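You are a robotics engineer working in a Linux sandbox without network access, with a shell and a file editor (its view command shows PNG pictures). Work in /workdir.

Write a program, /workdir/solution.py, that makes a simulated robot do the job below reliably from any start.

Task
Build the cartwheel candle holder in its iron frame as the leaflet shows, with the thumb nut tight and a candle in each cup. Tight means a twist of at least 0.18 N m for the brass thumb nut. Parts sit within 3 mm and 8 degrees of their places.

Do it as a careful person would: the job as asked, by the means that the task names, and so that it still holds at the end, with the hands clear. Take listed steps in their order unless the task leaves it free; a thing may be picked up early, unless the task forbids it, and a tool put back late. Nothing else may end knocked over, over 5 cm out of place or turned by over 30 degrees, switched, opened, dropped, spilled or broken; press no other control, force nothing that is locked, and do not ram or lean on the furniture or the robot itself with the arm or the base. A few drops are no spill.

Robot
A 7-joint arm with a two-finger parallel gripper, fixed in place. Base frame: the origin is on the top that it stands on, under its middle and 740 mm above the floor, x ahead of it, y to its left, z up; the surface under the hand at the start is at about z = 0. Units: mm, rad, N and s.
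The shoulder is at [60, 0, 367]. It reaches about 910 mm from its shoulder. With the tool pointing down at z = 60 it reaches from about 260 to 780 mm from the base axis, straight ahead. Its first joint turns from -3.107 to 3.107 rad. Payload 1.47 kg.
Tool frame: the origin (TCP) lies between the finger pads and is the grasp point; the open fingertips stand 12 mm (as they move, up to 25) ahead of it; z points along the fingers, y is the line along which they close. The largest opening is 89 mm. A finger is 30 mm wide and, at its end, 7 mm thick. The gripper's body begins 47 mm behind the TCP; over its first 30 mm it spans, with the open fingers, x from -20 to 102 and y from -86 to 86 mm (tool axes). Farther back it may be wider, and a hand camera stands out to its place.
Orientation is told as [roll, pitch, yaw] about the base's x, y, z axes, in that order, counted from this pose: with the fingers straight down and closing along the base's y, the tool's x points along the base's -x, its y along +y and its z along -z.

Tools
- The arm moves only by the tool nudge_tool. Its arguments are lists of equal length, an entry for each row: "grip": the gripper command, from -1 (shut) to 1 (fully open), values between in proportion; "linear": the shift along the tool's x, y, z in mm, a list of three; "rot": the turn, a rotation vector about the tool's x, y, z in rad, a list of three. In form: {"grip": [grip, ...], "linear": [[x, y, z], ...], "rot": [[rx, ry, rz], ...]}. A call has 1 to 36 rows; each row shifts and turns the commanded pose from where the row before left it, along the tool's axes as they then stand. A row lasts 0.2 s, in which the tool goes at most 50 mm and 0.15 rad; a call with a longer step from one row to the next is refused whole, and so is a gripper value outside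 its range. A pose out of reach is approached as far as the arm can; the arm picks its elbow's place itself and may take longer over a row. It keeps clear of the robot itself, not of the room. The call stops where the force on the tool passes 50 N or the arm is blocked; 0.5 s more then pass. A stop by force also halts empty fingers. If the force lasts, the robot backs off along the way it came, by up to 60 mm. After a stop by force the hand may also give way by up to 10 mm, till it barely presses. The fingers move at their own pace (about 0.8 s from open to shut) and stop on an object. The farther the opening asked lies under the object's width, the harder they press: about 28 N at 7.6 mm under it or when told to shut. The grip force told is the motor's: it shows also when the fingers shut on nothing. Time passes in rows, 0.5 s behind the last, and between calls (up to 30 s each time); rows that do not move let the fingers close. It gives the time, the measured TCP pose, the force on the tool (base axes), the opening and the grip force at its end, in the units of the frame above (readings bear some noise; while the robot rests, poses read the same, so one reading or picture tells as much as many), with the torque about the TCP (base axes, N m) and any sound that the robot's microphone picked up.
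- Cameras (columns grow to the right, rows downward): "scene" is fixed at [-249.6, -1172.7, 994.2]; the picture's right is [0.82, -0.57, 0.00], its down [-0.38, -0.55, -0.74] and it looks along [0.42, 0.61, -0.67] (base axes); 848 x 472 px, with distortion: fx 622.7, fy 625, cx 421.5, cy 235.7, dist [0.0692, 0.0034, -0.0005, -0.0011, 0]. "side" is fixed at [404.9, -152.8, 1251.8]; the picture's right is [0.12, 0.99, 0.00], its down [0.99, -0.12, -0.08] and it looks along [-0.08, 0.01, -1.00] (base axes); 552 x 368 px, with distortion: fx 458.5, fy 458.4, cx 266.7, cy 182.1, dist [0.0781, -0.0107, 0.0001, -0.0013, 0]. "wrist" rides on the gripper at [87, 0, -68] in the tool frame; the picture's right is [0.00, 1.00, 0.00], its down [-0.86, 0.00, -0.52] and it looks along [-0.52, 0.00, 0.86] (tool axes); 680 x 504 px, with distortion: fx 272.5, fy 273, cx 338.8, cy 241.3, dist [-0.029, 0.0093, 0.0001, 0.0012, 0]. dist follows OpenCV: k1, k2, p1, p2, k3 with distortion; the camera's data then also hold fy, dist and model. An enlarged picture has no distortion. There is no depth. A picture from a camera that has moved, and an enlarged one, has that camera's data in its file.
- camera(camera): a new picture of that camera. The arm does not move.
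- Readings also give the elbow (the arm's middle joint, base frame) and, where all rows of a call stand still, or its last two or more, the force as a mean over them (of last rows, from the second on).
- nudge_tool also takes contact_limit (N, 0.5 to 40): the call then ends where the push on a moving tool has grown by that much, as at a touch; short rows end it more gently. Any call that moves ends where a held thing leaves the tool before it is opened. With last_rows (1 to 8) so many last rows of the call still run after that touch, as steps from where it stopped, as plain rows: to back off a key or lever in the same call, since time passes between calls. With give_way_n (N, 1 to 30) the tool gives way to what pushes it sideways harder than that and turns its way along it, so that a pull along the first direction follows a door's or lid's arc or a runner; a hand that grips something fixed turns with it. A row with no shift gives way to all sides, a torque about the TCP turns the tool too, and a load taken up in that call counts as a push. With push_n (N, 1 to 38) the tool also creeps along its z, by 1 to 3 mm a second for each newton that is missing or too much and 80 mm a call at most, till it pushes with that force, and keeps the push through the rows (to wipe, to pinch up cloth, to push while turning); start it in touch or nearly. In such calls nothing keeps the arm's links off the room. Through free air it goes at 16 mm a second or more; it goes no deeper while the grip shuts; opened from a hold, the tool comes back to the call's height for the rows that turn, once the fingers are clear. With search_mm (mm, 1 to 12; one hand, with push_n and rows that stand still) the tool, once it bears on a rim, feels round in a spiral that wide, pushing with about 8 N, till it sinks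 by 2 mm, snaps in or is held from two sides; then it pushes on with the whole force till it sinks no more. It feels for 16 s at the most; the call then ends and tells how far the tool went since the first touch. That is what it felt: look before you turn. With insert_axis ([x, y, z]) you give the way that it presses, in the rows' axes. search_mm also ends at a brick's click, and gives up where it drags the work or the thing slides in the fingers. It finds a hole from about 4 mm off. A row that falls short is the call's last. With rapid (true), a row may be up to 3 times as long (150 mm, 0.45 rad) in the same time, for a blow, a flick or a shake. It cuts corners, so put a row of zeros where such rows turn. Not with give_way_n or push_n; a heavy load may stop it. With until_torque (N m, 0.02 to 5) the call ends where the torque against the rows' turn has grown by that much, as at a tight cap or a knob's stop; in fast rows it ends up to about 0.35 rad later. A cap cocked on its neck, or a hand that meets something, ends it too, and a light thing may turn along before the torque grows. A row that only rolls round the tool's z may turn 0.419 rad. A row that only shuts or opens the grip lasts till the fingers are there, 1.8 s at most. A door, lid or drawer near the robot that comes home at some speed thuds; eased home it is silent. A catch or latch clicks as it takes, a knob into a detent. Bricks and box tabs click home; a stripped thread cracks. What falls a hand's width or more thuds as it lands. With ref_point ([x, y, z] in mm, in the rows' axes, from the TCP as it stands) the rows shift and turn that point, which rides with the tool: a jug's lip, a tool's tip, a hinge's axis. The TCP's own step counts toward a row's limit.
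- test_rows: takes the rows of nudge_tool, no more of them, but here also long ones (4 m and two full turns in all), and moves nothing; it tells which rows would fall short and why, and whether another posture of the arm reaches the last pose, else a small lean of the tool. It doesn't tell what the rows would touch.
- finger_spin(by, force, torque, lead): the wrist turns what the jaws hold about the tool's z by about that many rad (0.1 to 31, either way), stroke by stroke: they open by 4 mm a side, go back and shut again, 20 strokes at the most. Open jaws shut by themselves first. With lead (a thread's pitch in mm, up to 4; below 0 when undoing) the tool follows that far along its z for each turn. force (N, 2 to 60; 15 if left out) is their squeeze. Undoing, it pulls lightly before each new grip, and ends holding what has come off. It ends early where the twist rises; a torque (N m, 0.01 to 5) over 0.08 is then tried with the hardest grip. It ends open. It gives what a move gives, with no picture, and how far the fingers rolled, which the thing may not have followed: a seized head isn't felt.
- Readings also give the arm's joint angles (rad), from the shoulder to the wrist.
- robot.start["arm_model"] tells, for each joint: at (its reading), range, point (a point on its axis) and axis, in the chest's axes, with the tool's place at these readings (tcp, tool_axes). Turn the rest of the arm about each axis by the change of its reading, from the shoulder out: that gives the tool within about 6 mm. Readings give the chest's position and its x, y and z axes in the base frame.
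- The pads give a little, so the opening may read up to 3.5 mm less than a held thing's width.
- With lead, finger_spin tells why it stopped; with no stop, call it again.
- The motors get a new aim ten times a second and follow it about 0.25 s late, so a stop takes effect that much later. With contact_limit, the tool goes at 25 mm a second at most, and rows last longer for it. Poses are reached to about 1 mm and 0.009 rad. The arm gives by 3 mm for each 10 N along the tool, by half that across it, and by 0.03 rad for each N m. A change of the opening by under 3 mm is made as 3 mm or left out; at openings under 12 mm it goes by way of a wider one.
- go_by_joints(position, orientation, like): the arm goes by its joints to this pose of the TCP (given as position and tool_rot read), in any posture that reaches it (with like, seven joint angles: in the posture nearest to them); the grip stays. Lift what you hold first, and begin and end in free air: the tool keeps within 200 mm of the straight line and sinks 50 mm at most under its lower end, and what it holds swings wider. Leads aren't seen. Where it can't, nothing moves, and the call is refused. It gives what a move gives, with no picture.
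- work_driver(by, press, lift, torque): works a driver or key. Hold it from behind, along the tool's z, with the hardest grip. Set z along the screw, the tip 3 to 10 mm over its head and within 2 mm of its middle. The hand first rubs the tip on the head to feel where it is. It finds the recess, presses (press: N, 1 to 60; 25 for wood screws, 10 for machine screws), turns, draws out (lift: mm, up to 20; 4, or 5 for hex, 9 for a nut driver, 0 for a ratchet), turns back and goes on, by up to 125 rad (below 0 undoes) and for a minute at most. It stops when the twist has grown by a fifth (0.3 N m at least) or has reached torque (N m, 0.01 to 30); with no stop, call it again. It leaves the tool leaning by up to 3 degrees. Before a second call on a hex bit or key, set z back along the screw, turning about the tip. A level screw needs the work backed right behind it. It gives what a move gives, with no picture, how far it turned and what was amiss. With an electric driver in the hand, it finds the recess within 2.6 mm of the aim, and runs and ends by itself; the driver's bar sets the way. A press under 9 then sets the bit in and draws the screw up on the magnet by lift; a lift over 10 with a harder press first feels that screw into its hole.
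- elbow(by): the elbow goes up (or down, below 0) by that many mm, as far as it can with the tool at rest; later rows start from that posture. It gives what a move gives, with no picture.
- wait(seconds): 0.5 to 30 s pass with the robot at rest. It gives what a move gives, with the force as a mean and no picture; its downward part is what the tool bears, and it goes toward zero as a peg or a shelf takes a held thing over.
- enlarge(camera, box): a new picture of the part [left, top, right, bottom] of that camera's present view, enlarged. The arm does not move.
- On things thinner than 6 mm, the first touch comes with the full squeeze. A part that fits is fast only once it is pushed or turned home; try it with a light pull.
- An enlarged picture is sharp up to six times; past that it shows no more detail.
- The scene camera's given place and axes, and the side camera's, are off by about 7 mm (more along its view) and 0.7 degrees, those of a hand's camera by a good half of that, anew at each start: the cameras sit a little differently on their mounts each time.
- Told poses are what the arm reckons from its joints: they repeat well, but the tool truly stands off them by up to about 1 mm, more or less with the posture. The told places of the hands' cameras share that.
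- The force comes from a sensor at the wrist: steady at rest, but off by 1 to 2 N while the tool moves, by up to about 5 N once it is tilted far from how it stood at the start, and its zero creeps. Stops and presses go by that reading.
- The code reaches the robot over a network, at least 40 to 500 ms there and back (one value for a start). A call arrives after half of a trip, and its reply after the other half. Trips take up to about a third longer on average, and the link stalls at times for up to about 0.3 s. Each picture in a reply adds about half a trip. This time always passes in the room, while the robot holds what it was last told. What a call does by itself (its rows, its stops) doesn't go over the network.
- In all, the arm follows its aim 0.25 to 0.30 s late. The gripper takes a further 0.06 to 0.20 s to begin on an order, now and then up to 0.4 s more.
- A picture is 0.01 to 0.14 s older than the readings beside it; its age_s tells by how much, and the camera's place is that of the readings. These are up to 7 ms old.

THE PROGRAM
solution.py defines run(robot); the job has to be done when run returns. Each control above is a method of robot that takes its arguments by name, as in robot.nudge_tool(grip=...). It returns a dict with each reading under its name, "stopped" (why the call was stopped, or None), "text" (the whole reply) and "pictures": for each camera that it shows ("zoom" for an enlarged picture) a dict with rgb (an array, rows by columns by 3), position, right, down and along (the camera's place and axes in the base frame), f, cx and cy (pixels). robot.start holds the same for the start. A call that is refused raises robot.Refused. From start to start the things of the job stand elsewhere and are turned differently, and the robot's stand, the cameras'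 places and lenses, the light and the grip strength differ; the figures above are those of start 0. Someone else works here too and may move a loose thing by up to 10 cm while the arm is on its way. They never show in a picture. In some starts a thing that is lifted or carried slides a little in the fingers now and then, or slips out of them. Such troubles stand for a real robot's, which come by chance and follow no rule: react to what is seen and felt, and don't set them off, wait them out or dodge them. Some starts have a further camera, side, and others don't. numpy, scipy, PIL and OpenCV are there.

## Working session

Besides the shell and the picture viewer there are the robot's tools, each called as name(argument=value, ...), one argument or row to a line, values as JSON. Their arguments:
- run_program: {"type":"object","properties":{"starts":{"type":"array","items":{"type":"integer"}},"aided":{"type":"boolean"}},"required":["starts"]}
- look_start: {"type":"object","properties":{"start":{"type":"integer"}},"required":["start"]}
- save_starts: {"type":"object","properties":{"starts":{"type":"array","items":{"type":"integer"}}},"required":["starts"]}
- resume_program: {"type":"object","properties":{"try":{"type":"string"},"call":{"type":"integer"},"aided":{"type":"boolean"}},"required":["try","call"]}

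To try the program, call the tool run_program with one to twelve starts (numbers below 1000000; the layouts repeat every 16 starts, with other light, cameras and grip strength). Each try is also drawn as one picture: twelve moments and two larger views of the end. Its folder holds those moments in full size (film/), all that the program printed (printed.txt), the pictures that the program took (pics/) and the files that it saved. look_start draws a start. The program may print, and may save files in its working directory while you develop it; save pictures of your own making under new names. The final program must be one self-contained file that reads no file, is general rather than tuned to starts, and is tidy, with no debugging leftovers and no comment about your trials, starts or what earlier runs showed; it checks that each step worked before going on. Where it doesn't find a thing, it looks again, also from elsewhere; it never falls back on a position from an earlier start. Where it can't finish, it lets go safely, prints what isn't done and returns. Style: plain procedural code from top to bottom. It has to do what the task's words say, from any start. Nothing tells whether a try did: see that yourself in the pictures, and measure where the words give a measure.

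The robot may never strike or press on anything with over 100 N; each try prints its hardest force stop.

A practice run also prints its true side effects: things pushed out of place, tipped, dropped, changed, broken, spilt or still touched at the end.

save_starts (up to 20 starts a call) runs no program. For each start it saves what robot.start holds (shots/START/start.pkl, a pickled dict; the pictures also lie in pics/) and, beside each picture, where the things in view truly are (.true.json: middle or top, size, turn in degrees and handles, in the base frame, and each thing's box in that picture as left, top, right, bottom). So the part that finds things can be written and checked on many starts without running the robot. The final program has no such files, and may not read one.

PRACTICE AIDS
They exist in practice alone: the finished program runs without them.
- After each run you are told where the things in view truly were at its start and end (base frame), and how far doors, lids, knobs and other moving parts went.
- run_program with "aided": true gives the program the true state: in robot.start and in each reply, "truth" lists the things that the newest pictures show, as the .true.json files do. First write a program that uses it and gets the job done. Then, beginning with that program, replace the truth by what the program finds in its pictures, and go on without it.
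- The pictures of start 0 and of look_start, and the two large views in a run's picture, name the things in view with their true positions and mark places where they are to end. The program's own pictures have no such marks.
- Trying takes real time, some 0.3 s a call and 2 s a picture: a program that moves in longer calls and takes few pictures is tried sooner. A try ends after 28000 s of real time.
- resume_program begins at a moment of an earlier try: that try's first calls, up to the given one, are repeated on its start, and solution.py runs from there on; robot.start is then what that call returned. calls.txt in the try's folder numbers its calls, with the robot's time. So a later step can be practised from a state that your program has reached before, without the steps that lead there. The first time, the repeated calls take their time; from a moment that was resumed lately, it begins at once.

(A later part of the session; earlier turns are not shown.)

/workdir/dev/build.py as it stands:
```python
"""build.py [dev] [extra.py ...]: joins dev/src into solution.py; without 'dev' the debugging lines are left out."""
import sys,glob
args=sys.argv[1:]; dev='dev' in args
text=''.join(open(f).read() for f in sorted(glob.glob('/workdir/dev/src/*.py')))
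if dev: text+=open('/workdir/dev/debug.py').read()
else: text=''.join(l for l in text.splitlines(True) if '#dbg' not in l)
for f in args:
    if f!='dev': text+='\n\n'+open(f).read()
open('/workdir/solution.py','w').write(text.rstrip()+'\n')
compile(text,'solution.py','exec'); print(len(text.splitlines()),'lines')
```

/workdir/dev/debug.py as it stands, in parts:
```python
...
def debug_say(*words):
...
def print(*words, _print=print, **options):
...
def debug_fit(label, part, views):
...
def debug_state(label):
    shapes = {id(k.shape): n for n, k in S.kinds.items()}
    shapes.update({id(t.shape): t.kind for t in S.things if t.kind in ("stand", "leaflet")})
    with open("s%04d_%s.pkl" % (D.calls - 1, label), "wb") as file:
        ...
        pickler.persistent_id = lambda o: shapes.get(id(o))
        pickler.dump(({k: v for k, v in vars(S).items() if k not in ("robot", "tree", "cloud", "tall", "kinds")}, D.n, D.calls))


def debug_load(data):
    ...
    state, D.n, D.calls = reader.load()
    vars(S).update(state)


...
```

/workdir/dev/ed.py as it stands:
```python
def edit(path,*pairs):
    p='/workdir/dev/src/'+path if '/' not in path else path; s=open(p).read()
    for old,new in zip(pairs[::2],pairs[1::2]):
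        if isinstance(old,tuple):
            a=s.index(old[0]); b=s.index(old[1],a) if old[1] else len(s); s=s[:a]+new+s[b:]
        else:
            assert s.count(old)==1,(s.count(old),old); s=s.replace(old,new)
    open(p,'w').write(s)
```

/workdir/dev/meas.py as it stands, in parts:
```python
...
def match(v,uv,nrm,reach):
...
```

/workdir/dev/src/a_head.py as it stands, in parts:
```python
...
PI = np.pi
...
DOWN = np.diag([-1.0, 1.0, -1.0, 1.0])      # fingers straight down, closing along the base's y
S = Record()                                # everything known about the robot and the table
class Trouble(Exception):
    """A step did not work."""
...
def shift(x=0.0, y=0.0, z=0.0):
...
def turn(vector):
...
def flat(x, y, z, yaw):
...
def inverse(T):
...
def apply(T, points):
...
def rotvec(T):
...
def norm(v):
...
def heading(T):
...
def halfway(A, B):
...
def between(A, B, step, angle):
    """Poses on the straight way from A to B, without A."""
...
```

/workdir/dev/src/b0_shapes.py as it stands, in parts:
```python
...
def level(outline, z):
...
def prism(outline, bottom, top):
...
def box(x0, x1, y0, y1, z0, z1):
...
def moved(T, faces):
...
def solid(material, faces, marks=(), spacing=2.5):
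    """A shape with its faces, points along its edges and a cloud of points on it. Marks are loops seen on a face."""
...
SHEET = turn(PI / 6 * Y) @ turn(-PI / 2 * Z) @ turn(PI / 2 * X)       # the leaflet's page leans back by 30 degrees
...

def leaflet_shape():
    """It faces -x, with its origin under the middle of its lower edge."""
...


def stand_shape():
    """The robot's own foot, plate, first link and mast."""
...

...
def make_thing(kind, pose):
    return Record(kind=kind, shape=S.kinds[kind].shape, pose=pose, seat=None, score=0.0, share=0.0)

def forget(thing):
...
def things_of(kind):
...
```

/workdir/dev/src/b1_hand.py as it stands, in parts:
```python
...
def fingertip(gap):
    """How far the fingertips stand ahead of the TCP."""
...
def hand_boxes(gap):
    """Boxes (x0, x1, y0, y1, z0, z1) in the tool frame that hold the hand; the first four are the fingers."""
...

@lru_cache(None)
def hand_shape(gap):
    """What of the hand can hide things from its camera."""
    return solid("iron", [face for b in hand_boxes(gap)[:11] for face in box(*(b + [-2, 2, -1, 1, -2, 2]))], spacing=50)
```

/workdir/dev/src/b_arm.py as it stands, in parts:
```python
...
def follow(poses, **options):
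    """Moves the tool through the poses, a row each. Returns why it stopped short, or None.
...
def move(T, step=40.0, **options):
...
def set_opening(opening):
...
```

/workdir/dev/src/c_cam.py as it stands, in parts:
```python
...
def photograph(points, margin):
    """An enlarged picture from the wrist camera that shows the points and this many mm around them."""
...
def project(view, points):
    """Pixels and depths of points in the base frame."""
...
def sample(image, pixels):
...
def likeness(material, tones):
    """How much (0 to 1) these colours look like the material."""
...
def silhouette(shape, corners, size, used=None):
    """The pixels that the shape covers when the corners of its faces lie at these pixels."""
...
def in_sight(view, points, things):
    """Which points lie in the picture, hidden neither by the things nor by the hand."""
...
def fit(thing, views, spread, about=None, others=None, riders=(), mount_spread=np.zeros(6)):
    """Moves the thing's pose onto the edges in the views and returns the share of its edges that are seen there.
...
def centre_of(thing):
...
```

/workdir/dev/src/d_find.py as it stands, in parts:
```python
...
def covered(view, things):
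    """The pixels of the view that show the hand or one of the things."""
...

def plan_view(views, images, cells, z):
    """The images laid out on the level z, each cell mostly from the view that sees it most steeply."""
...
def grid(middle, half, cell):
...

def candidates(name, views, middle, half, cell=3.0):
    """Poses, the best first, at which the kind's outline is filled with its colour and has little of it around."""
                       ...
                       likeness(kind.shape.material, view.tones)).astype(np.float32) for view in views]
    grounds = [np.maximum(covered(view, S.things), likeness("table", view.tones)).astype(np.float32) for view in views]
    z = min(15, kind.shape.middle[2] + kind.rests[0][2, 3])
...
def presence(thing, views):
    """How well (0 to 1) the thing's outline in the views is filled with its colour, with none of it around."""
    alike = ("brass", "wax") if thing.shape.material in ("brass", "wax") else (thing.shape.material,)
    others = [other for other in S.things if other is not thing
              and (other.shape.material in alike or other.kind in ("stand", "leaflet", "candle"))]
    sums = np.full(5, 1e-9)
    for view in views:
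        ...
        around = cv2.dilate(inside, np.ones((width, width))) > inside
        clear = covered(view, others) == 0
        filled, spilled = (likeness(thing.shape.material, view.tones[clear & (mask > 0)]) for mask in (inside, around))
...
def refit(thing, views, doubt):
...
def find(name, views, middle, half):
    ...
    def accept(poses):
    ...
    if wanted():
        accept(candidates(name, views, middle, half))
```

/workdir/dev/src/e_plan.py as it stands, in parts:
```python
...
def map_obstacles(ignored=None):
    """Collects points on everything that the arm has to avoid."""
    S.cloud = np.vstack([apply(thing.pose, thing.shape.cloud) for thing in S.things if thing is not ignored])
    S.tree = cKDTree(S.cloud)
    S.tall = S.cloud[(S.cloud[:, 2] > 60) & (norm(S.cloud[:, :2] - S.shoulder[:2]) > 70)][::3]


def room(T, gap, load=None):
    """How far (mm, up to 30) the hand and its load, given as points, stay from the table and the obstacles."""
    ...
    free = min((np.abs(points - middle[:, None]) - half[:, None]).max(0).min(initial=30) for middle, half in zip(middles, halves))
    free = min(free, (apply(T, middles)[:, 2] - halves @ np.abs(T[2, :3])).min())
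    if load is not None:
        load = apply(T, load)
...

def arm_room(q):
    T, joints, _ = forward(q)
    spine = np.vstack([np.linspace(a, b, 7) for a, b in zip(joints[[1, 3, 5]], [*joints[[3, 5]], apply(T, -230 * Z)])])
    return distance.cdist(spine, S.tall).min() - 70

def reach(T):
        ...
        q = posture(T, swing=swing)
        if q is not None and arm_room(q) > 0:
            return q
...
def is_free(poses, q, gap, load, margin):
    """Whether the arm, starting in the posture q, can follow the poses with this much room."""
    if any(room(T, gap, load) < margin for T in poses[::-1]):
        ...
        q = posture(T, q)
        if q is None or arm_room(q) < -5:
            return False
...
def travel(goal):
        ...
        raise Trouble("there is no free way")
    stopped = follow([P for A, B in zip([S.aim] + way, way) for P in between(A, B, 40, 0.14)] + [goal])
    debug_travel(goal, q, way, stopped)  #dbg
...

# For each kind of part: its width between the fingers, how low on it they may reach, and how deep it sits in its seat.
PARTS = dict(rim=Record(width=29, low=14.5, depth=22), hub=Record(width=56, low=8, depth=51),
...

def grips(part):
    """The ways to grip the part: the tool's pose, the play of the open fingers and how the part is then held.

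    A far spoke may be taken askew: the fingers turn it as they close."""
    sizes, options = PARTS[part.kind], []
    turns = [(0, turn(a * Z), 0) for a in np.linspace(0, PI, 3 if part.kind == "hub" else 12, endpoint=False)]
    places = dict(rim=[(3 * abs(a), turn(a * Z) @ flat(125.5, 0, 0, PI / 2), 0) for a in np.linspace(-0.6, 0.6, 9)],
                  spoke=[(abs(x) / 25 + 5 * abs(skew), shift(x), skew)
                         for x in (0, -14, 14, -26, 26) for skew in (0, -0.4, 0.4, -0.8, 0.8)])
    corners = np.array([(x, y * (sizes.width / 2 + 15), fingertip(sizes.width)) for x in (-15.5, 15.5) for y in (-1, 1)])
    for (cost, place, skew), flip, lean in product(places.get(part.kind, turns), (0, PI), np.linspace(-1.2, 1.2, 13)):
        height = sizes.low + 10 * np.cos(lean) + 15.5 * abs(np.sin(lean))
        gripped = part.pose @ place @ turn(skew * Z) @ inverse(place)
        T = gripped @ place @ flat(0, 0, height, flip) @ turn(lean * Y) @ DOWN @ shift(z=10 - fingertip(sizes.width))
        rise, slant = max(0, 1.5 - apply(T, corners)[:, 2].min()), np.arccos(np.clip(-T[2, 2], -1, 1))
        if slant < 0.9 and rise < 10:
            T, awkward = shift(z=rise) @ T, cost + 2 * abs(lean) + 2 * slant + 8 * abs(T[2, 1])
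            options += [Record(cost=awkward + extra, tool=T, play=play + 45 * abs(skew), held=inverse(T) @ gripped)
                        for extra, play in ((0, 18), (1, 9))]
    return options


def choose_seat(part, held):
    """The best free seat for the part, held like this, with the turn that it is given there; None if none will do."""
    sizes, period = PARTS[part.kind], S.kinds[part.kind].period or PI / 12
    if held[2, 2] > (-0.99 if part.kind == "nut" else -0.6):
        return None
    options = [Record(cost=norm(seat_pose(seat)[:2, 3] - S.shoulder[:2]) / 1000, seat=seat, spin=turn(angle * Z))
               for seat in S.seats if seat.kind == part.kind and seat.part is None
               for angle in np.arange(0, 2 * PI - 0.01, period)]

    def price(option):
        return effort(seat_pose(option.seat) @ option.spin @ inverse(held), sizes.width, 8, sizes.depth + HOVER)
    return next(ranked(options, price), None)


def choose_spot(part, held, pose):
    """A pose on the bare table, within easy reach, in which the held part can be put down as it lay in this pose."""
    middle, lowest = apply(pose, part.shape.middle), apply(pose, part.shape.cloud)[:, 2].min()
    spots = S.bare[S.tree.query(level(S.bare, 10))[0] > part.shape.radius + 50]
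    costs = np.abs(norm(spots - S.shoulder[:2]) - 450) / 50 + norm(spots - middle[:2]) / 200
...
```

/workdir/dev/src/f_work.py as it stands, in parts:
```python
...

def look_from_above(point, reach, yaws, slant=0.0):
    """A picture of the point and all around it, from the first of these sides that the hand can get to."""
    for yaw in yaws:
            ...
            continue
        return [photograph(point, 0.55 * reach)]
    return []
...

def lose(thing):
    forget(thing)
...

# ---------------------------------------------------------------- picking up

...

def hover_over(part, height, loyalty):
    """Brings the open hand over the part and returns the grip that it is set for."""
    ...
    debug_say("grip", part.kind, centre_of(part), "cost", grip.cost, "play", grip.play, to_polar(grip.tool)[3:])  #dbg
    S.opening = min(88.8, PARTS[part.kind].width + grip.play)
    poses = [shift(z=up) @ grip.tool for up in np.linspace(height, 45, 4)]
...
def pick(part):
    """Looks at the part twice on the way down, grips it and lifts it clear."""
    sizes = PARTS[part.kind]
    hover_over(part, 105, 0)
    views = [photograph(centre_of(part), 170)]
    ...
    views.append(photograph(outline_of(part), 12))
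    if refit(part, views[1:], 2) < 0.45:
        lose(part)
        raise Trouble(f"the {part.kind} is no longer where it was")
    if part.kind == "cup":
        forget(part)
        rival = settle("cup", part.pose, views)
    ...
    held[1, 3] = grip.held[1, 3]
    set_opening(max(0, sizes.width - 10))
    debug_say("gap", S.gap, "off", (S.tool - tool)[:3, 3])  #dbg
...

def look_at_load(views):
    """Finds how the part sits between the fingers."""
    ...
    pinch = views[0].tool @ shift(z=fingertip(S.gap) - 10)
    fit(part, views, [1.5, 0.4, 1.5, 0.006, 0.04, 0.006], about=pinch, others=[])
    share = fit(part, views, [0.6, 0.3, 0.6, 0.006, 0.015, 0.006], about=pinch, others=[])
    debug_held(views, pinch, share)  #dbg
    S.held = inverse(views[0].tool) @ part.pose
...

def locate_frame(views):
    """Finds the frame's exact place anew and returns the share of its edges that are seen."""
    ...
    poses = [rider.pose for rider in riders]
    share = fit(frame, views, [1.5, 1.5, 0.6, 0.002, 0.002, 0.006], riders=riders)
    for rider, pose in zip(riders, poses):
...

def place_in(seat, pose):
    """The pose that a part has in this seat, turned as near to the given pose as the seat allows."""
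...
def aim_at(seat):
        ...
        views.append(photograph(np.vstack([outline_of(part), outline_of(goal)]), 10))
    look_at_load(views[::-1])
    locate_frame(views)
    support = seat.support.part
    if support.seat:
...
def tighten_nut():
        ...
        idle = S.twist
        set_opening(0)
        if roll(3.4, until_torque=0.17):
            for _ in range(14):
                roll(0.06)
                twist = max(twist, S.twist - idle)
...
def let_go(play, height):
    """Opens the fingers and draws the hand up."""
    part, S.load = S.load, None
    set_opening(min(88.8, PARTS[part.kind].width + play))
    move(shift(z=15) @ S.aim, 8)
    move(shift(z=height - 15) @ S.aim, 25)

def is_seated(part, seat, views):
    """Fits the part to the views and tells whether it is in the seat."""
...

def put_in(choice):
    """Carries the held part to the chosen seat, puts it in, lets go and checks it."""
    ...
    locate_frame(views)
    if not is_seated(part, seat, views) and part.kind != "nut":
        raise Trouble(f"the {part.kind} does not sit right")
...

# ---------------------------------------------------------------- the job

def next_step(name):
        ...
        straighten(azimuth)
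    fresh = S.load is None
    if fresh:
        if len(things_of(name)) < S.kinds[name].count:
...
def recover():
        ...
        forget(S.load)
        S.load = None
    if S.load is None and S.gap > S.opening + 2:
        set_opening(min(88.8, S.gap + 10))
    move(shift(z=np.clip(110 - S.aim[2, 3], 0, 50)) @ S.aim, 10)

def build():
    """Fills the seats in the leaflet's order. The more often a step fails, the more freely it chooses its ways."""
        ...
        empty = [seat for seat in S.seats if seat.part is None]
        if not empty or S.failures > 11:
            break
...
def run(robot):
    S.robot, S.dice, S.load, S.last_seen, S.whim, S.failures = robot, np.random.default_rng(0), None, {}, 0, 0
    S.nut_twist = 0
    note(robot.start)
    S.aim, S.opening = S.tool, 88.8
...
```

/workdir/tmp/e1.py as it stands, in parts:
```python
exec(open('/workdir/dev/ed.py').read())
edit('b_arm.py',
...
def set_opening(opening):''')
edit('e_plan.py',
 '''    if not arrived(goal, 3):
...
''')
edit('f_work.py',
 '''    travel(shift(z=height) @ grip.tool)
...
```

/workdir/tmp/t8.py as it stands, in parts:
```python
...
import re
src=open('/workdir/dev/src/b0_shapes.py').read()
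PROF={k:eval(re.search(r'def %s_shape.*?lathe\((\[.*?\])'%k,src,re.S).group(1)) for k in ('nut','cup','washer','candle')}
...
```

View /workdir/tmp/m.png

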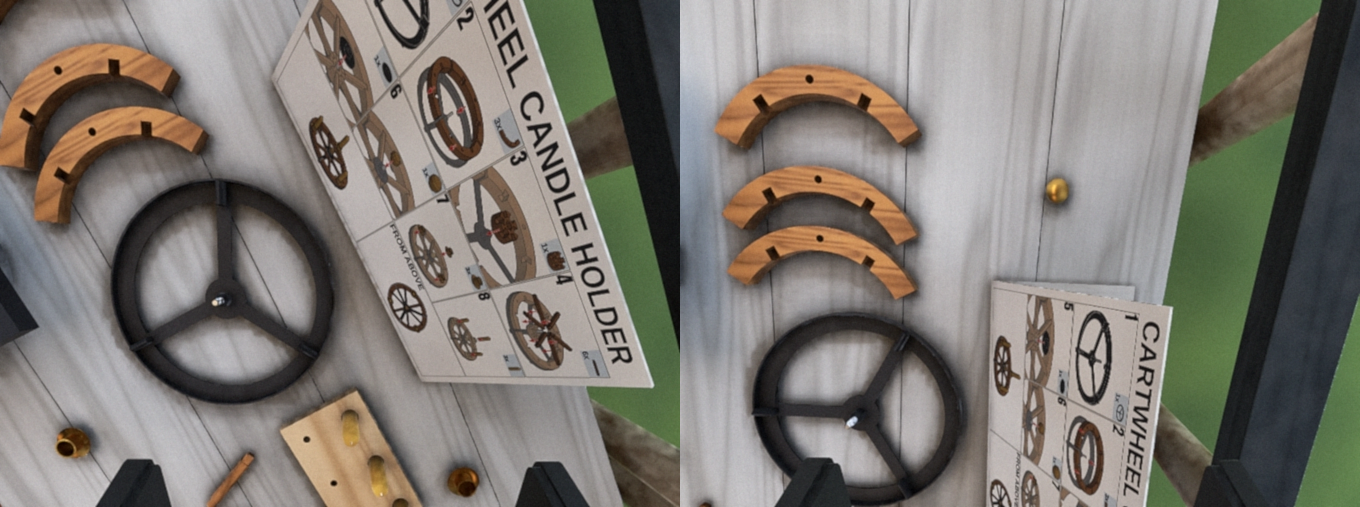

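```bash
cd /workdir && cp -r dev/src dev/src_024 && cat > tmp/e2.py <<'E'
exec(open('/workdir/dev/ed.py').read())
edit('b0_shapes.py',
 ('def leaflet_shape', 'def stand_shape'), '''@lru_cache(None)
def leaflet_shape(whole=True):
    """It faces -x, with its origin under the middle of its lower edge. The whole has a foot and struts behind the page."""
    panels = [(x, x + 100.5, y, y + 87.5) for x in (-201, -100.5, 0, 100.5) for y in (99, 186.5)]
    marks = [box(*panel, -1, 0)[1] for panel in panels + [(-201, 0, 11, 99), (0, 201, 11, 99)]]
    page, back = moved(SHEET, box(-210, 210, 3, 305, -3, 0)), box(6, 160, -210, 210, 0, 3)
    for y in (-125, 129):
        back += moved(shift(y=y) @ turn(PI / 2 * X), prism([(8, 3.1), (158, 3.1), (150, 250)], 0, 4))
    return solid("table", page + back if whole else page, moved(SHEET, marks), spacing=5)


''',
 'seat=None, score=0.0, share=0.0)', 'seat=None, score=0.0, share=0.0, tumbled=False)')
edit('d_find.py',
 'def plan_view(', '''def blind(view, thing):
    """The pixels that tell nothing of the thing: they show the robot, the leaflet's page or something of its colour."""
    material = thing.shape.material
    alike = ("brass", "wax") if material in ("brass", "wax") else (material,)
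    mask = covered(view, [other for other in S.things if other is not thing and other.shape.material in alike])
    if material == "iron":
        mask = mask > covered(view, [other for other in S.things if other.seat and other.shape.material == "wood"])
    pages = [Record(shape=leaflet_shape(False), pose=leaflet.pose) for leaflet in things_of("leaflet")]
    return mask | covered(view, [other for other in things_of("stand") + things_of("candle") if other is not thing] + pages) > 0


def plan_view(''',
 ('def candidates(', '    grounds ='), '''def candidates(name, views, masks, middle, half, cell=3.0):
    """Poses, the best first, at which the kind's outline is filled with its colour and has little of it around."""
    kind, cells = S.kinds[name], grid(middle, half, cell)
    images = [np.where(mask, np.nan, likeness(kind.shape.material, view.tones)).astype(np.float32)
              for view, mask in zip(views, masks)]
''',
 ('    alike = ("brass", "wax") if thing.shape.material in', '    sums = np.full'), '',
 'clear = covered(view, others) == 0', 'clear = ~blind(view, thing)',
 '''        accept(candidates(name, views, middle, half))
''', '''        known = [thing for thing in S.things if thing.kind != "block"]
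        accept(candidates(name, views, [covered(view, known) for view in views], middle, half))


def attitudes(name, step):
    """Turns, about this far apart, that a thing of this kind may have when it lies anyhow."""
    if name in ("rim", "spoke"):
        tilts = np.arange(0, 0.8, step) if name == "spoke" else [0]
        return [turn(yaw * Z) @ turn(tilt * Y) for tilt in tilts for yaw in np.arange(0, 2 * PI, step / 2)]
    return [turn(yaw * Z) @ turn(tilt * Y) for tilt in np.linspace(0, PI, 1 + round(PI / step))
            for yaw in np.linspace(0, 2 * PI, 1 + int(2 * PI * np.sin(tilt) / step), endpoint=False)]


def match_outlines(name, views, spot, half, step):
    """Poses near the spot, in any attitude and the best first, whose outlines in the views hold most of the colour."""
    shape = S.kinds[name].shape
    cells, heights = grid(spot, half, half / 16).reshape(-1, 2), np.arange(max(5, spot[2] - half), spot[2] + half, half / 16)
    places, layers, matches = np.stack([level(cells, z) for z in heights]), [], []
    for view in views:
        middle, depth = project(view, spot)
        zoom = min(1, 30 / shape.radius * depth / view.f)
        colour = np.where(blind(view, make_thing(name, None)), 0, likeness(shape.material, view.tones) - 0.4)
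        colour = cv2.resize(colour.astype(np.float32), None, fx=zoom, fy=zoom, interpolation=cv2.INTER_AREA)
        layers.append((view, colour, middle, zoom, (project(view, places)[0] + 0.5) * zoom - 0.5))
    for attitude in attitudes(name, step):
        pose, filled = attitude @ shift(*-shape.middle), 0
        corners = apply(pose, shape.tails)
        for view, colour, middle, zoom, pixels in layers:
            inside = silhouette(shape, (project(view, spot + corners)[0] - middle) * zoom + 35, (71, 71))
            filled += sample(cv2.filter2D(colour, -1, inside.astype(np.float32), borderType=cv2.BORDER_CONSTANT), pixels)
        filled[heights + corners[:, 2].min() < -3] = -np.inf
        matches.append((filled.max(), shift(*places[np.unravel_index(filled.argmax(), filled.shape)]) @ pose))
    return [pose for _, pose in sorted(matches, key=lambda match: -match[0])]


def make_out(name, views, spot):
    """The thing of this kind, lying anyhow near the spot, that fits the views best."""
    kind = S.kinds[name]
    spot = apply(match_outlines(name, views, spot * [1, 1, 0] + 40 * Z, 50, 0.5)[0], kind.shape.middle)
    spins = dict(hub=[0 * Z, 0.35 * Z, -0.35 * Z], spoke=[0 * X, 0.5 * X, -0.5 * X]).get(name, [0 * Z])
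    tries = [make_thing(name, pose @ turn(spin))
             for pose in match_outlines(name, views, spot, 16, 0.26)[:9 // len(spins)] for spin in spins]
    for thing in tries:
        for doubt in (3, 1.5, 0.8):
            thing.share = fit(thing, views, [doubt] * 3 + [min(doubt / 20, 2 * doubt / kind.shape.radius)] * 3)
        thing.score, thing.tumbled = thing.share ** 0.25 * presence(thing, views), True
    return max(tries, key=lambda thing: thing.score * thing.share)
''')
edit('e_plan.py',
 ('    S.tall = S.cloud', 'def room'), '''    tall = [points[points[:, 2] > 60][::3] for points in clouds]
    S.mast, S.tall = tall[0][norm(tall[0][:, :2] - S.shoulder[:2]) > 70], np.vstack(tall[1:])


def lowest(T, gap):
    """The height of the hand's lowest corner."""
    boxes = hand_boxes(gap) + np.repeat([[0] * 6, [-3, 3] * 3], [4, 12], 0)
    return T[2, 3] + np.minimum(boxes[:, ::2] @ np.diag(T[2, :3]), boxes[:, 1::2] @ np.diag(T[2, :3])).sum(1).min()


''',
 '    S.cloud = np.vstack([apply(thing.pose, thing.shape.cloud) for thing in S.things if thing is not ignored])\n',
 '    clouds = [apply(thing.pose, thing.shape.cloud) for thing in S.things if thing is not ignored]\n    S.cloud = np.vstack(clouds)\n',
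 '    free = min(free, (apply(T, middles)[:, 2] - halves @ np.abs(T[2, :3])).min())\n', '    free = min(free, lowest(T, gap))\n',
 'def arm_room(q):', 'def arm_room(q, points):',
 'distance.cdist(spine, S.tall).min() - 70', 'distance.cdist(spine, points).min(initial=1e3) - 70',
 'if q is not None and arm_room(q) > 0:', 'if q is not None and min(arm_room(q, S.mast), arm_room(q, S.tall)) > 0:',
 'arm_room(q) < -5', 'arm_room(q, S.tall) < -5',
 '''    """Whether the arm, starting in the posture q, can follow the poses with this much room."""''',
 '''    """Whether the arm, starting in the posture q, can follow the poses with this much room. It avoids its mast itself."""''',
 'stopped = follow([P for A, B in zip([S.aim] + way, way) for P in between(A, B, 40, 0.14)] + [goal])',
 'stopped = follow([P for A, B in zip([S.aim] + way, way) for P in between(A, B, 20 if S.load else 40, 0.14)] + [goal])',
 ('# For each kind of part', 'TIGHT ='), '''# For each kind of part: its width between the fingers, how low on it they may reach, how deep it sits in its seat,
# the tilts at which it may be put down, and the height and width of its widest belt, by which it can be turned over.
PARTS = dict(rim=Record(width=29, low=14.5, depth=22, tilts=[0], belt=None),
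             hub=Record(width=56, low=8, depth=51, tilts=[0, PI / 2], belt=(13, 56)),
             spoke=Record(width=15, low=-5.5, depth=15, tilts=[0], belt=None),
             washer=Record(width=22, low=4.5, depth=25, tilts=[0, 1.2, 1.4], belt=(1.5, 56)),
             nut=Record(width=28, low=3.5, depth=12, tilts=[0, 0.87, PI / 2], belt=(12, 28)),
             cup=Record(width=28, low=18, depth=12, tilts=[0, 0.68, 2], belt=(15.6, 48)),
             candle=Record(width=22, low=52, depth=20, tilts=[0, PI / 2], belt=(50, 22)))
''',
 ('def grips(part)', None), '''def grips(part):
    """The ways to grip the part: the tool's pose, the width, the play of the open fingers and how the part is then held.

    A far spoke may be taken askew: the fingers turn it as they close."""
    sizes, options = PARTS[part.kind], []
    turns = [(0, turn(a * Z), 0) for a in np.linspace(0, PI, 3 if part.kind == "hub" else 12, endpoint=False)]
    places = dict(rim=[(3 * abs(a), turn(a * Z) @ flat(125.5, 0, 0, PI / 2), 0) for a in np.linspace(-0.6, 0.6, 9)],
                  spoke=[(abs(x) / 25 + 5 * abs(skew), shift(x), skew)
                         for x in (0, -14, 14, -26, 26) for skew in (0, -0.4, 0.4, -0.8, 0.8)])
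    holds = [(0, lean, sizes.low + 10 * np.cos(lean) + 15.5 * abs(np.sin(lean)), sizes.width) for lean in np.linspace(-1.2, 1.2, 13)]
    if sizes.belt and part.tumbled and part.pose[2, 2] < 0.95:
        holds = holds * (part.kind != "nut") + [(1, lean, *sizes.belt) for lean in np.linspace(-3, 3, 31)]
    for (cost, place, skew), flip, (extra, lean, height, width) in product(places.get(part.kind, turns), (0, PI), holds):
        gripped = part.pose @ place @ turn(skew * Z) @ inverse(place)
        T = gripped @ place @ flat(0, 0, height, flip) @ turn(lean * Y) @ DOWN @ shift(z=10 - fingertip(width))
        rise, slant = max(0, 1.5 - lowest(T, width)), np.arccos(np.clip(-T[2, 2], -1, 1))
        if slant < (1.1 if part.tumbled else 0.9) and rise < 12 and rise * np.cos(slant) < 7.5:
            T, awkward = shift(z=rise) @ T, cost + extra + 2 * abs(lean) + 2 * slant + 8 * abs(T[2, 1])
            options += [Record(cost=awkward + tight, tool=T, width=width, play=play + 45 * abs(skew), held=inverse(T) @ gripped)
                        for tight, play in ((0, 18), (1, 9))]
    return options


def choose_seat(part, held, width):
    """The best free seat for the part, held like this, with the turn that it is given there; None if none will do."""
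    sizes, period = PARTS[part.kind], S.kinds[part.kind].period or PI / 12
    if width != sizes.width or held[2, 2] > (-0.99 if part.kind == "nut" else -0.6):
        return None
    options = [Record(cost=norm(seat_pose(seat)[:2, 3] - S.shoulder[:2]) / 1000, seat=seat, spin=turn(angle * Z))
               for seat in S.seats if seat.kind == part.kind and seat.part is None
               for angle in np.arange(0, 2 * PI - 0.01, period)]

    def price(option):
        return effort(seat_pose(option.seat) @ option.spin @ inverse(held), width, 8, sizes.depth + HOVER)
    return next(ranked(options, price), None)


def choose_rest(part, held, width):
    """The most upright pose in which the part, held like this, can be let go on the table, and its cost; or None."""
    along = inverse(held)[:3, 2]
    for rank, tilt in enumerate(PARTS[part.kind].tilts):
        pose = turn(tilt * Y) @ turn(-np.arctan2(along[1], along[0]) * Z)
        pose = shift(*-apply(pose, part.shape.middle)[:2], -apply(pose, part.shape.cloud)[:, 2].min()) @ pose
        drop = max(0, 1.5 - lowest(pose @ inverse(held), width))
        if drop < 8:
            return Record(cost=7 + 3 * rank + drop / 4, pose=shift(z=drop) @ pose)
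    return None


def choose_spot(part, held, width):
    """A pose on the bare table, within easy reach, in which the held part can be put down; None if there is none."""
    rest, spots = choose_rest(part, held, width), S.bare[S.tree.query(level(S.bare, 10))[0] > part.shape.radius + 50]
    costs = np.abs(norm(spots - S.shoulder[:2]) - 450) / 50 + norm(spots - S.tool[:2, 3]) / 200
    options = [Record(cost=costs[n], pose=flat(*spots[n], 0, yaw) @ rest.pose)
               for n in np.argsort(costs)[:60:6] for yaw in np.arange(0, 2 * PI, PI / 6) if rest]
    return next(ranked(options, lambda option: effort(option.pose @ inverse(held), width, 18, 45)), None)


def choose_grip(part, loyalty=0.0):
    """The best grip, if possible one that serves to seat the part. Loyalty favours the turn that the hand has now."""
    map_obstacles(part)
    options, sequels = grips(part), {}
    for option in options:
        option.cost += loyalty * norm(rotvec(inverse(S.aim) @ option.tool))

    def price(option):
        picking = effort(option.tool, option.width, option.play, 45)
        if picking is None:
            return None
        key = (inverse(option.held)[slice(0, 3) if S.kinds[part.kind].period else 2].round(1) + 0.0).tobytes(), option.width
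        if key not in sequels:
            sequels[key] = choose_seat(part, option.held, option.width) or choose_rest(part, option.held, option.width)
        return sequels[key] and picking + sequels[key].cost
    return next(ranked(options, price), None)


''')
edit('f_work.py',
 'def look_from_above(point, reach, yaws, slant=0.0):\n    """A picture of the point and all around it,', 'def look_from_above(point, reach, yaws, slant=0.0, margin=None):\n    """A picture of the point and what is around it,',
 'photograph(point, 0.55 * reach)', 'photograph(point, margin or 0.55 * reach)',
 ('def lose(thing)', '# ---------------------------------------------------------------- picking'), '''def lose(thing, place):
    forget(thing)
    S.last_seen[thing.kind] = place


def missing(name):
    return len(things_of(name)) < S.kinds[name].count


def review(views):
    """Brings the loose things in these views up to date. What has left its place is looked for nearby."""
    for name in list(S.kinds)[1:]:
        for thing in loose(name):
            points = apply(thing.pose, thing.shape.cloud[::1 + len(thing.shape.cloud) // 60])
            others = [other for other in S.things if other is not thing and other.kind != "block"]
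            seen = max(in_sight(view, points, others).mean() for view in views)
            if seen > 0.8 and refit(thing, views, 2.5) < (0.3 if thing.tumbled else 0.45):
                debug_say("gone", thing.kind, centre_of(thing), thing.score)  #dbg
                lose(thing, centre_of(thing))
                if not thing.tumbled:
                    find(name, views, S.last_seen[name], 180)


def examine(name, spot):
    """Looks closely, from three sides, at what may be a thing of this kind. Adds it, however it lies, if it is one."""
    radius = S.kinds[name].shape.radius
    views = [view for yaw in azimuth_of(spot) + np.array([2.1, 0, -2.1])
             for view in look_from_above(spot, 240 + radius, [yaw, yaw + 0.5, yaw - 0.5], 0.42, radius + 50)]
    if len(views) < 2:
        return
    thing = make_out(name, views, spot)
    debug_say("examined", name, centre_of(thing), "axis", thing.pose[:3, 2], thing.score, thing.share)  #dbg
    if thing.score > 0.4 and thing.share > 0.4:
        S.things.append(thing)
        debug_fit("examined", thing, views)  #dbg
        for seat in S.seats:
            if seat.kind == name != "nut" and seat.part is None and sits_in(thing, seat, 2.5):
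                take_seat(thing, seat)


def search(name):
    """Looks for missing things of a kind: round where one was seen last, then all over the table."""
    spot = S.last_seen.get(name, S.shoulder) * [1, 1, 0]
    for near in (True, False) if name in S.last_seen else (False,):
        if near:
            sides = azimuth_of(spot) + np.array([[1.2, 2, 0.4], [-1.2, -2, -0.4]])
            views = [view for yaws in sides for view in look_from_above(spot, 480, yaws, 0.1)]
        else:
            views = survey(S.dice.uniform(-0.25, 0.25))
        if not views:
            continue
        review(views)
        masks = [blind(view, make_thing(name, None)) for view in views]
        for pose in candidates(name, views, masks, *((spot, 330) if near else (S.shoulder, 880)))[:3]:
            if missing(name):
                examine(name, apply(pose, S.kinds[name].shape.middle))
        if not missing(name):
            return


''',
 'S.opening = min(88.8, PARTS[part.kind].width + grip.play)', 'S.opening = min(88.8, grip.width + grip.play)',
 '    sizes = PARTS[part.kind]\n    hover_over', '    hover_over',
 '''    if refit(part, views[1:], 2) < 0.45:
        lose(part)
''', '''    if refit(part, views[1:], 2) < (0.3 if part.tumbled else 0.6) or part.share < (0.3 if part.tumbled else 0.45):
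        debug_say("near", part.score, part.share)  #dbg
        lose(part, centre_of(part))
''',
 '    if part.kind == "cup":\n        forget', '    if part.kind == "cup" and not part.tumbled:\n        forget',
 ('    set_opening(max(0, sizes.width - 10))', 'def look_at_load'), '''    set_opening(max(0, grip.width - 10))
    debug_say("gap", S.gap, "off", (S.tool - tool)[:3, 3], "share", part.share)  #dbg
    if not -4.5 < S.gap - grip.width < 3:
        lose(part, centre_of(part))
        raise Trouble(f"the fingers did not close well on the {part.kind}")
    rise = 30 if part.kind == "candle" else np.clip(part.pose[2, 3] + 15, 20, 55)
    if move(shift(z=rise) @ S.aim, 5, contact_limit=12):
        lose(part, centre_of(part))
        raise Trouble(f"the {part.kind} did not come up with the hand")
    S.load, S.held, S.width = part, held, grip.width


def holding():
    return S.load is not None and S.gap > S.width - 6.5


''',
 ('    fit(part, views, [1.5, 0.4, 1.5', '    debug_held'), '''    for doubt in (2, 5):
        fit(part, views, [doubt, 0.4, doubt, 0.006, doubt / 40, 0.006], about=pinch, others=[])
        share = fit(part, views, [0.6, 0.3, 0.6, 0.006, 0.015, 0.006], about=pinch, others=[])
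        if share > 0.55:
            break
''',
 'def locate_frame(views):', 'def locate_frame(views, doubt=1.5):',
 '[1.5, 1.5, 0.6, 0.002, 0.002, 0.006], riders', '[doubt, doubt, 0.6, 0.002, 0.002, doubt / 250], riders',
 'def place_in(seat, pose):', '''def find_frame_again():
    """Looks at the frame from above and tries all places round the one where it stood."""
    frame, tries = things_of("frame")[0], []
    before = frame.pose
    sides = azimuth_of(before[:3, 3]) + np.array([[1.2, 2, 0.4], [-1.2, -2, -0.4]])
    views = [view for yaws in sides for view in look_from_above(before[:3, 3], 480, yaws, 0.1)]
    for cell in sorted(grid(before[:2, 3], 105, 35).reshape(-1, 2), key=lambda cell: norm(cell - before[:2, 3])):
        place_frame(flat(*cell, 0, heading(before)), frame.pose)
        tries.append(([locate_frame(views, doubt) for doubt in (15, 5, 1.5)][-1], frame.pose))
        if tries[-1][0] > 0.7:
            break
    share, pose = max(tries, key=lambda tried: tried[0])
    place_frame(pose if share > 0.4 else before, frame.pose)
    S.frame_astray = False


def place_in(seat, pose):''',
 '''    look_at_load(views[::-1])
    locate_frame(views)
''', '''    if look_at_load(views[::-1]) < 0.3:
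        raise Trouble(f"the {part.kind} is not between the fingers as it was")
    S.frame_astray = locate_frame(views) < 0.35
    if S.frame_astray:
        raise Trouble("the frame is no longer where it was")
''',
 '''        set_opening(0)
''', '''        set_opening(0)
        if not holding():
            break
''',
 '''    part, S.load = S.load, None
    set_opening(min(88.8, PARTS[part.kind].width + play))
''', '''    S.load = None
    set_opening(min(88.8, S.width + play))
''',
 ('def is_seated', 'def put_in'), '''def sits_in(part, seat, slack):
    goal = place_in(seat, part.pose)
    off, tilt = centre_of(part) - apply(goal, part.shape.middle), norm(rotvec(inverse(goal) @ part.pose))
    return norm(off * [1, 1, 0.75]) < slack and tilt < 0.1


def is_seated(part, seat, views):
    """Fits the part to the views and tells whether it is in the seat."""
    share = fit(part, views, [1.5, 1.5, 1.2, 0.03, 0.03, 0.02 * bool(S.kinds[part.kind].period)])
    goal = place_in(seat, part.pose)  #dbg
    debug_say("seated?", share, presence(part, views), centre_of(part) - apply(goal, part.shape.middle), norm(rotvec(inverse(goal) @ part.pose)))  #dbg
    debug_fit("seated", part, views)  #dbg
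    return share > 0.4 and sits_in(part, seat, 3)


def take_seat(part, seat):
    part.seat, seat.part = seat, part
    part.pose = halfway(place_in(seat, part.pose), part.pose)


''',
 ('    if not is_seated(part, seat, views) and', '# ---------------------------------------------------------------- the job'), '''    if not is_seated(part, seat, views) and not (part.kind == "nut" and S.nut_twist > TIGHT):
        lose(part, centre_of(part))
        raise Trouble(f"the {part.kind} does not sit right")
    take_seat(part, seat)


def put_aside():
    """Puts the held part down on the table, where it can be gripped better. If it may tip, it is looked for anew."""
    part = S.load
    map_obstacles(part)
    spot = choose_spot(part, S.held, S.width)
    if spot is None:
        raise Trouble(f"there is no room to put the {part.kind} down")
    debug_say("aside", part.kind, spot.pose[:3, 3], "axis", spot.pose[:3, 2], "slant", np.arccos(-(spot.pose @ inverse(S.held))[2, 2].clip(-1, 1)))  #dbg
    travel(shift(z=25) @ spot.pose @ inverse(S.held))
    move(shift(z=-30) @ S.aim, 2, contact_limit=3)
    part.pose = spot.pose
    let_go(18, 65)
    if part.tumbled or S.failures:
        lose(part, centre_of(part))


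''',
 ('    fresh = S.load is None\n', 'def build'), '''    if S.frame_astray:
        find_frame_again()
    fresh = S.load is None
    if fresh:
        if missing(name):
            search(name)
        parts = sorted(loose(name), key=lambda part: (not part.tumbled, -norm(centre_of(part)[:2] - S.shoulder[:2])))
        if not parts:
            if missing(name):
                raise Trouble(f"a {name} is not to be seen")
            return
        pick(parts[S.failures // 3 % len(parts)])
    map_obstacles(S.load)
    choice = choose_seat(S.load, S.held, S.width) if fresh or S.failures % 2 == 0 else None
    if choice:
        put_in(choice)
    else:
        put_aside()


def recover():
    """Gets the hand clear after a step that did not work."""
    if S.load is not None and not holding():
        lose(S.load, S.tool[:3, 3])
        S.load = None
    if S.load is None and S.gap > S.opening + 2:
        set_opening(min(88.8, S.gap + 10))
    move(shift(z=np.clip(110 - S.aim[2, 3], 0, 50)) @ S.aim, 10)


''',
 'S.failures > 11', 'S.failures > 14',
 '    S.nut_twist = 0\n', '    S.nut_twist, S.frame_astray = 0, False\n')
E
python3 tmp/e2.py && python3 dev/build.py dev && python3 -c "
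exec(open('/workdir/dev/lib.py').read()); print(len(hand_boxes(20)))"; sed -i 's/shapes.update({id(t.shape): t.kind for t in S.things if t.kind in ("stand", "leaflet")})/&/; s/("robot", "tree", "cloud", "tall", "kinds")/("robot", "tree", "cloud", "tall", "mast", "kinds")/' dev/debug.py
```

```text
1695 lines
16
```

```bash
cd /workdir && python3 - <<'P'
exec(open('/workdir/dev/ed.py').read())
edit('/workdir/dev/debug.py','    vars(S).update(state)\n','''    vars(S).update(dict(frame_astray=False, width=28), **state)
    for t in S.things:
        vars(t).setdefault("tumbled", False)
''')
P
ls runs/024_start4 | grep "^s02[89]"; ls runs/024_start5 | grep "^s027"; cat > tmp/upto.py <<'E'
def body():
    empty = [seat for seat in S.seats if seat.part is None]
    S.seats = [seat for seat in S.seats if seat.part or seat.kind == empty[0].kind]
    global tighten_nut
    tighten_nut = lambda: 0.3
    build()
    print("Not seated:", [seat.kind for seat in S.seats if seat.part is None])
E
python3 dev/resume.py 024_start4 289 tmp/upto.py
```

```text
s0289_nut.pkl
s0298_nut.pkl
s0270_nut.pkl
1713 lines
/workdir/runs/024_start4/s0289_nut.pkl
```

resume_program(
  try="024_start4",
  call=289,
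)

```text
start 4: the program ran to its end; ended at 2228 s after 483 calls; force stops 0; side effects: none; picture: runs/025_start4/film.png
truly, at the start (base frame, mm): iron wheel frame middle [344.0, -193.0, 32.0], turned 2.0 degrees; curved rim piece middle [300.0, 14.0, 13.0], turned 90.0 degrees; brass candle cup middle [46.0, -282.0, 18.0], turned -81.0 degrees; beeswax candle middle [425.0, -411.0, 56.0], turned -86.0 degrees; curved rim piece middle [300.0, 82.0, 13.0], turned 90.0 degrees; brass candle cup middle [168.0, -708.0, 18.0], turned 164.0 degrees; beeswax candle middle [431.0, -491.0, 56.0], turned -86.0 degrees; curved rim piece middle [296.0, 186.0, 13.0], turned 96.0 degrees; brass candle cup middle [536.0, -578.0, 18.0], turned 115.0 degrees; beeswax candle middle [436.0, -571.0, 56.0], turned -86.0 degrees; slotted wheel hub middle [283.0, 365.0, 13.0], turned -169.0 degrees; wheel spoke middle [81.0, -414.0, 8.0], turned -120.0 degrees; wheel spoke middle [468.0, -711.0, 8.0], turned 143.0 degrees; wheel spoke middle [218.0, -433.0, 8.0], turned 27.0 degrees; wheel spoke middle [230.0, -538.0, 8.0], turned 0.0 degrees; wheel spoke middle [164.0, -502.0, 8.0], turned -175.0 degrees
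truly, at the end (base frame, mm): iron wheel frame middle [344.0, -193.0, 32.0], turned 2.0 degrees; curved rim piece middle [298.0, -282.0, 26.0], turned -117.0 degrees; brass candle cup middle [46.0, -282.0, 18.0], turned -81.0 degrees; beeswax candle middle [425.0, -411.0, 56.0], turned -86.0 degrees; curved rim piece middle [290.0, -109.0, 26.0], turned 123.0 degrees; brass candle cup middle [168.0, -708.0, 18.0], turned 164.0 degrees; beeswax candle middle [431.0, -491.0, 56.0], turned -86.0 degrees; curved rim piece middle [444.0, -189.0, 26.0], turned 2.0 degrees; brass candle cup middle [536.0, -578.0, 18.0], turned 115.0 degrees; beeswax candle middle [436.0, -571.0, 56.0], turned -86.0 degrees; slotted wheel hub middle [344.0, -193.0, 26.0], turned 61.0 degrees; wheel spoke middle [404.0, -156.0, 32.0], turned 32.0 degrees; wheel spoke middle [407.0, -226.0, 32.0], turned 153.0 degrees; wheel spoke middle [347.0, -263.0, 32.0], turned 93.0 degrees; wheel spoke middle [341.0, -123.0, 32.0], turned -87.0 degrees; wheel spoke middle [285.0, -232.0, 32.0], turned -147.0 degrees
Trying again, because a nut is not to be seen.
Trying again, because a nut is not to be seen.
Trying again, because a nut is not to be seen.
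Trying again, because a nut is not to be seen.
Trying again, because a nut is not to be seen.
Trying again, because a nut is not to be seen.
Trying again, because a nut is not to be seen.
Trying again, because a nut is not to be seen.
Trying again, because a nut is not to be seen.
Trying again, because a nut is not to be seen.
Trying again, because a nut is not to be seen.
Trying again, because a nut is not to be seen.
Trying again, because a nut is not to be seen.
Trying again, because a nut is not to be seen.
Not seated: ['nut']
```

```bash
cd /workdir && cat > dev/last.sh <<'E'
#!/bin/bash
# last.sh [regex] [width] [RUN]: the compact log of the newest run
d=$(ls -d /workdir/runs/*${3} | tail -1); echo $d
grep -v "changed by as much\| travel \| fit \| find " $d/log.txt | sed 's/^ *[0-9.]* //; s/ cpu\([0-9]*\)/ \1s/; s/  */ /g; s/\[ /[/g; s/ \]/]/g; s/Trying again, because //' | grep -E "${1:-grip|PRINT|examined|aside|gone|near|gap .* off|seated|text}" | cut -c1-${2:-125}
E
chmod +x dev/last.sh; dev/last.sh
```

```text
/workdir/runs/025_start4
c299 p87 10s examined nut [599.13 35.85 40.41] axis [-0.99 0.14 -0.08] 0.24 0.22
c305 p89 21s examined nut [601.11 35.96 37.34] axis [-1. -0.03 0.01] 0.24 0.2
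c328 p99 38s examined nut [605.41 27.59 29.29] axis [-0.82 -0.37 -0.44] 0.3 0.26
c328 p99 38s PRINT a nut is not to be seen.
c359 p112 61s examined nut [601.25 31.64 38.38] axis [0.83 -0.49 0.28] 0.26 0.2
c359 p112 61s PRINT a nut is not to be seen.
c394 p126 86s examined nut [606.59 31.51 28.4] axis [-0.53 0.77 -0.35] 0.28 0.22
c394 p126 86s PRINT a nut is not to be seen.
c405 p130 99s examined nut [606.02 29.81 28.15] axis [-0.5 0.74 -0.45] 0.28 0.23
c430 p141 117s examined nut [606.53 32.74 29.12] axis [-0.63 0.74 -0.24] 0.27 0.22
c430 p141 117s PRINT a nut is not to be seen.
c464 p155 144s examined nut [604.74 29.07 32.37] axis [-0.85 -0.33 -0.42] 0.29 0.24
c464 p155 144s PRINT a nut is not to be seen.
c493 p167 161s PRINT a nut is not to be seen.
c508 p172 175s examined nut [603.54 29.36 34.23] axis [0.86 -0.5 0.09] 0.28 0.23
c533 p183 196s examined nut [603.14 30.19 32.89] axis [0.73 -0.59 0.33] 0.28 0.23
c533 p183 196s PRINT a nut is not to be seen.
c544 p187 210s examined nut [605.15 32.78 29.4] axis [-0.59 0.77 -0.24] 0.28 0.23
c570 p198 233s examined nut [606.3 33.11 28.5] axis [-0.63 0.76 -0.17] 0.27 0.21
c570 p198 233s PRINT a nut is not to be seen.
c600 p211 259s examined nut [603.75 29.78 30.9] axis [0.73 -0.58 0.36] 0.27 0.21
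c600 p211 259s PRINT a nut is not to be seen.
c611 p215 273s examined nut [604.99 29.57 37.54] axis [0.92 0.09 0.38] 0.26 0.25
c633 p225 293s examined nut [603.28 29.47 33.75] axis [0.65 -0.7 0.3] 0.26 0.21
c633 p225 293s PRINT a nut is not to be seen.
c648 p230 309s examined nut [604.14 29.33 29.16] axis [0.75 -0.56 0.36] 0.28 0.24
c670 p240 329s examined nut [602.62 30.84 36.64] axis [0.83 -0.37 0.43] 0.26 0.21
c670 p240 329s PRINT a nut is not to be seen.
c681 p244 343s examined nut [603.66 32.5 27.69] axis [-0.94 0.23 -0.26] 0.27 0.24
c704 p254 361s examined nut [605.73 32.69 32.8] axis [0.32 -0.87 0.37] 0.29 0.26
c704 p254 361s PRINT a nut is not to be seen.
c715 p258 375s examined nut [604.83 30.55 38.12] axis [0.9 0.17 0.4] 0.27 0.24
c738 p268 392s examined nut [603.04 29.78 35.96] axis [0.77 -0.41 0.49] 0.25 0.2
c738 p268 392s PRINT a nut is not to be seen.
c749 p272 403s examined nut [604.68 32.61 27.92] axis [-0.93 0.21 -0.31] 0.26 0.21
c772 p282 422s examined nut [606.1 30.75 28.13] axis [-0.54 0.72 -0.43] 0.29 0.24
c772 p282 422s PRINT a nut is not to be seen.
c773 p282 422s PRINT Not seated: ['nut']
```

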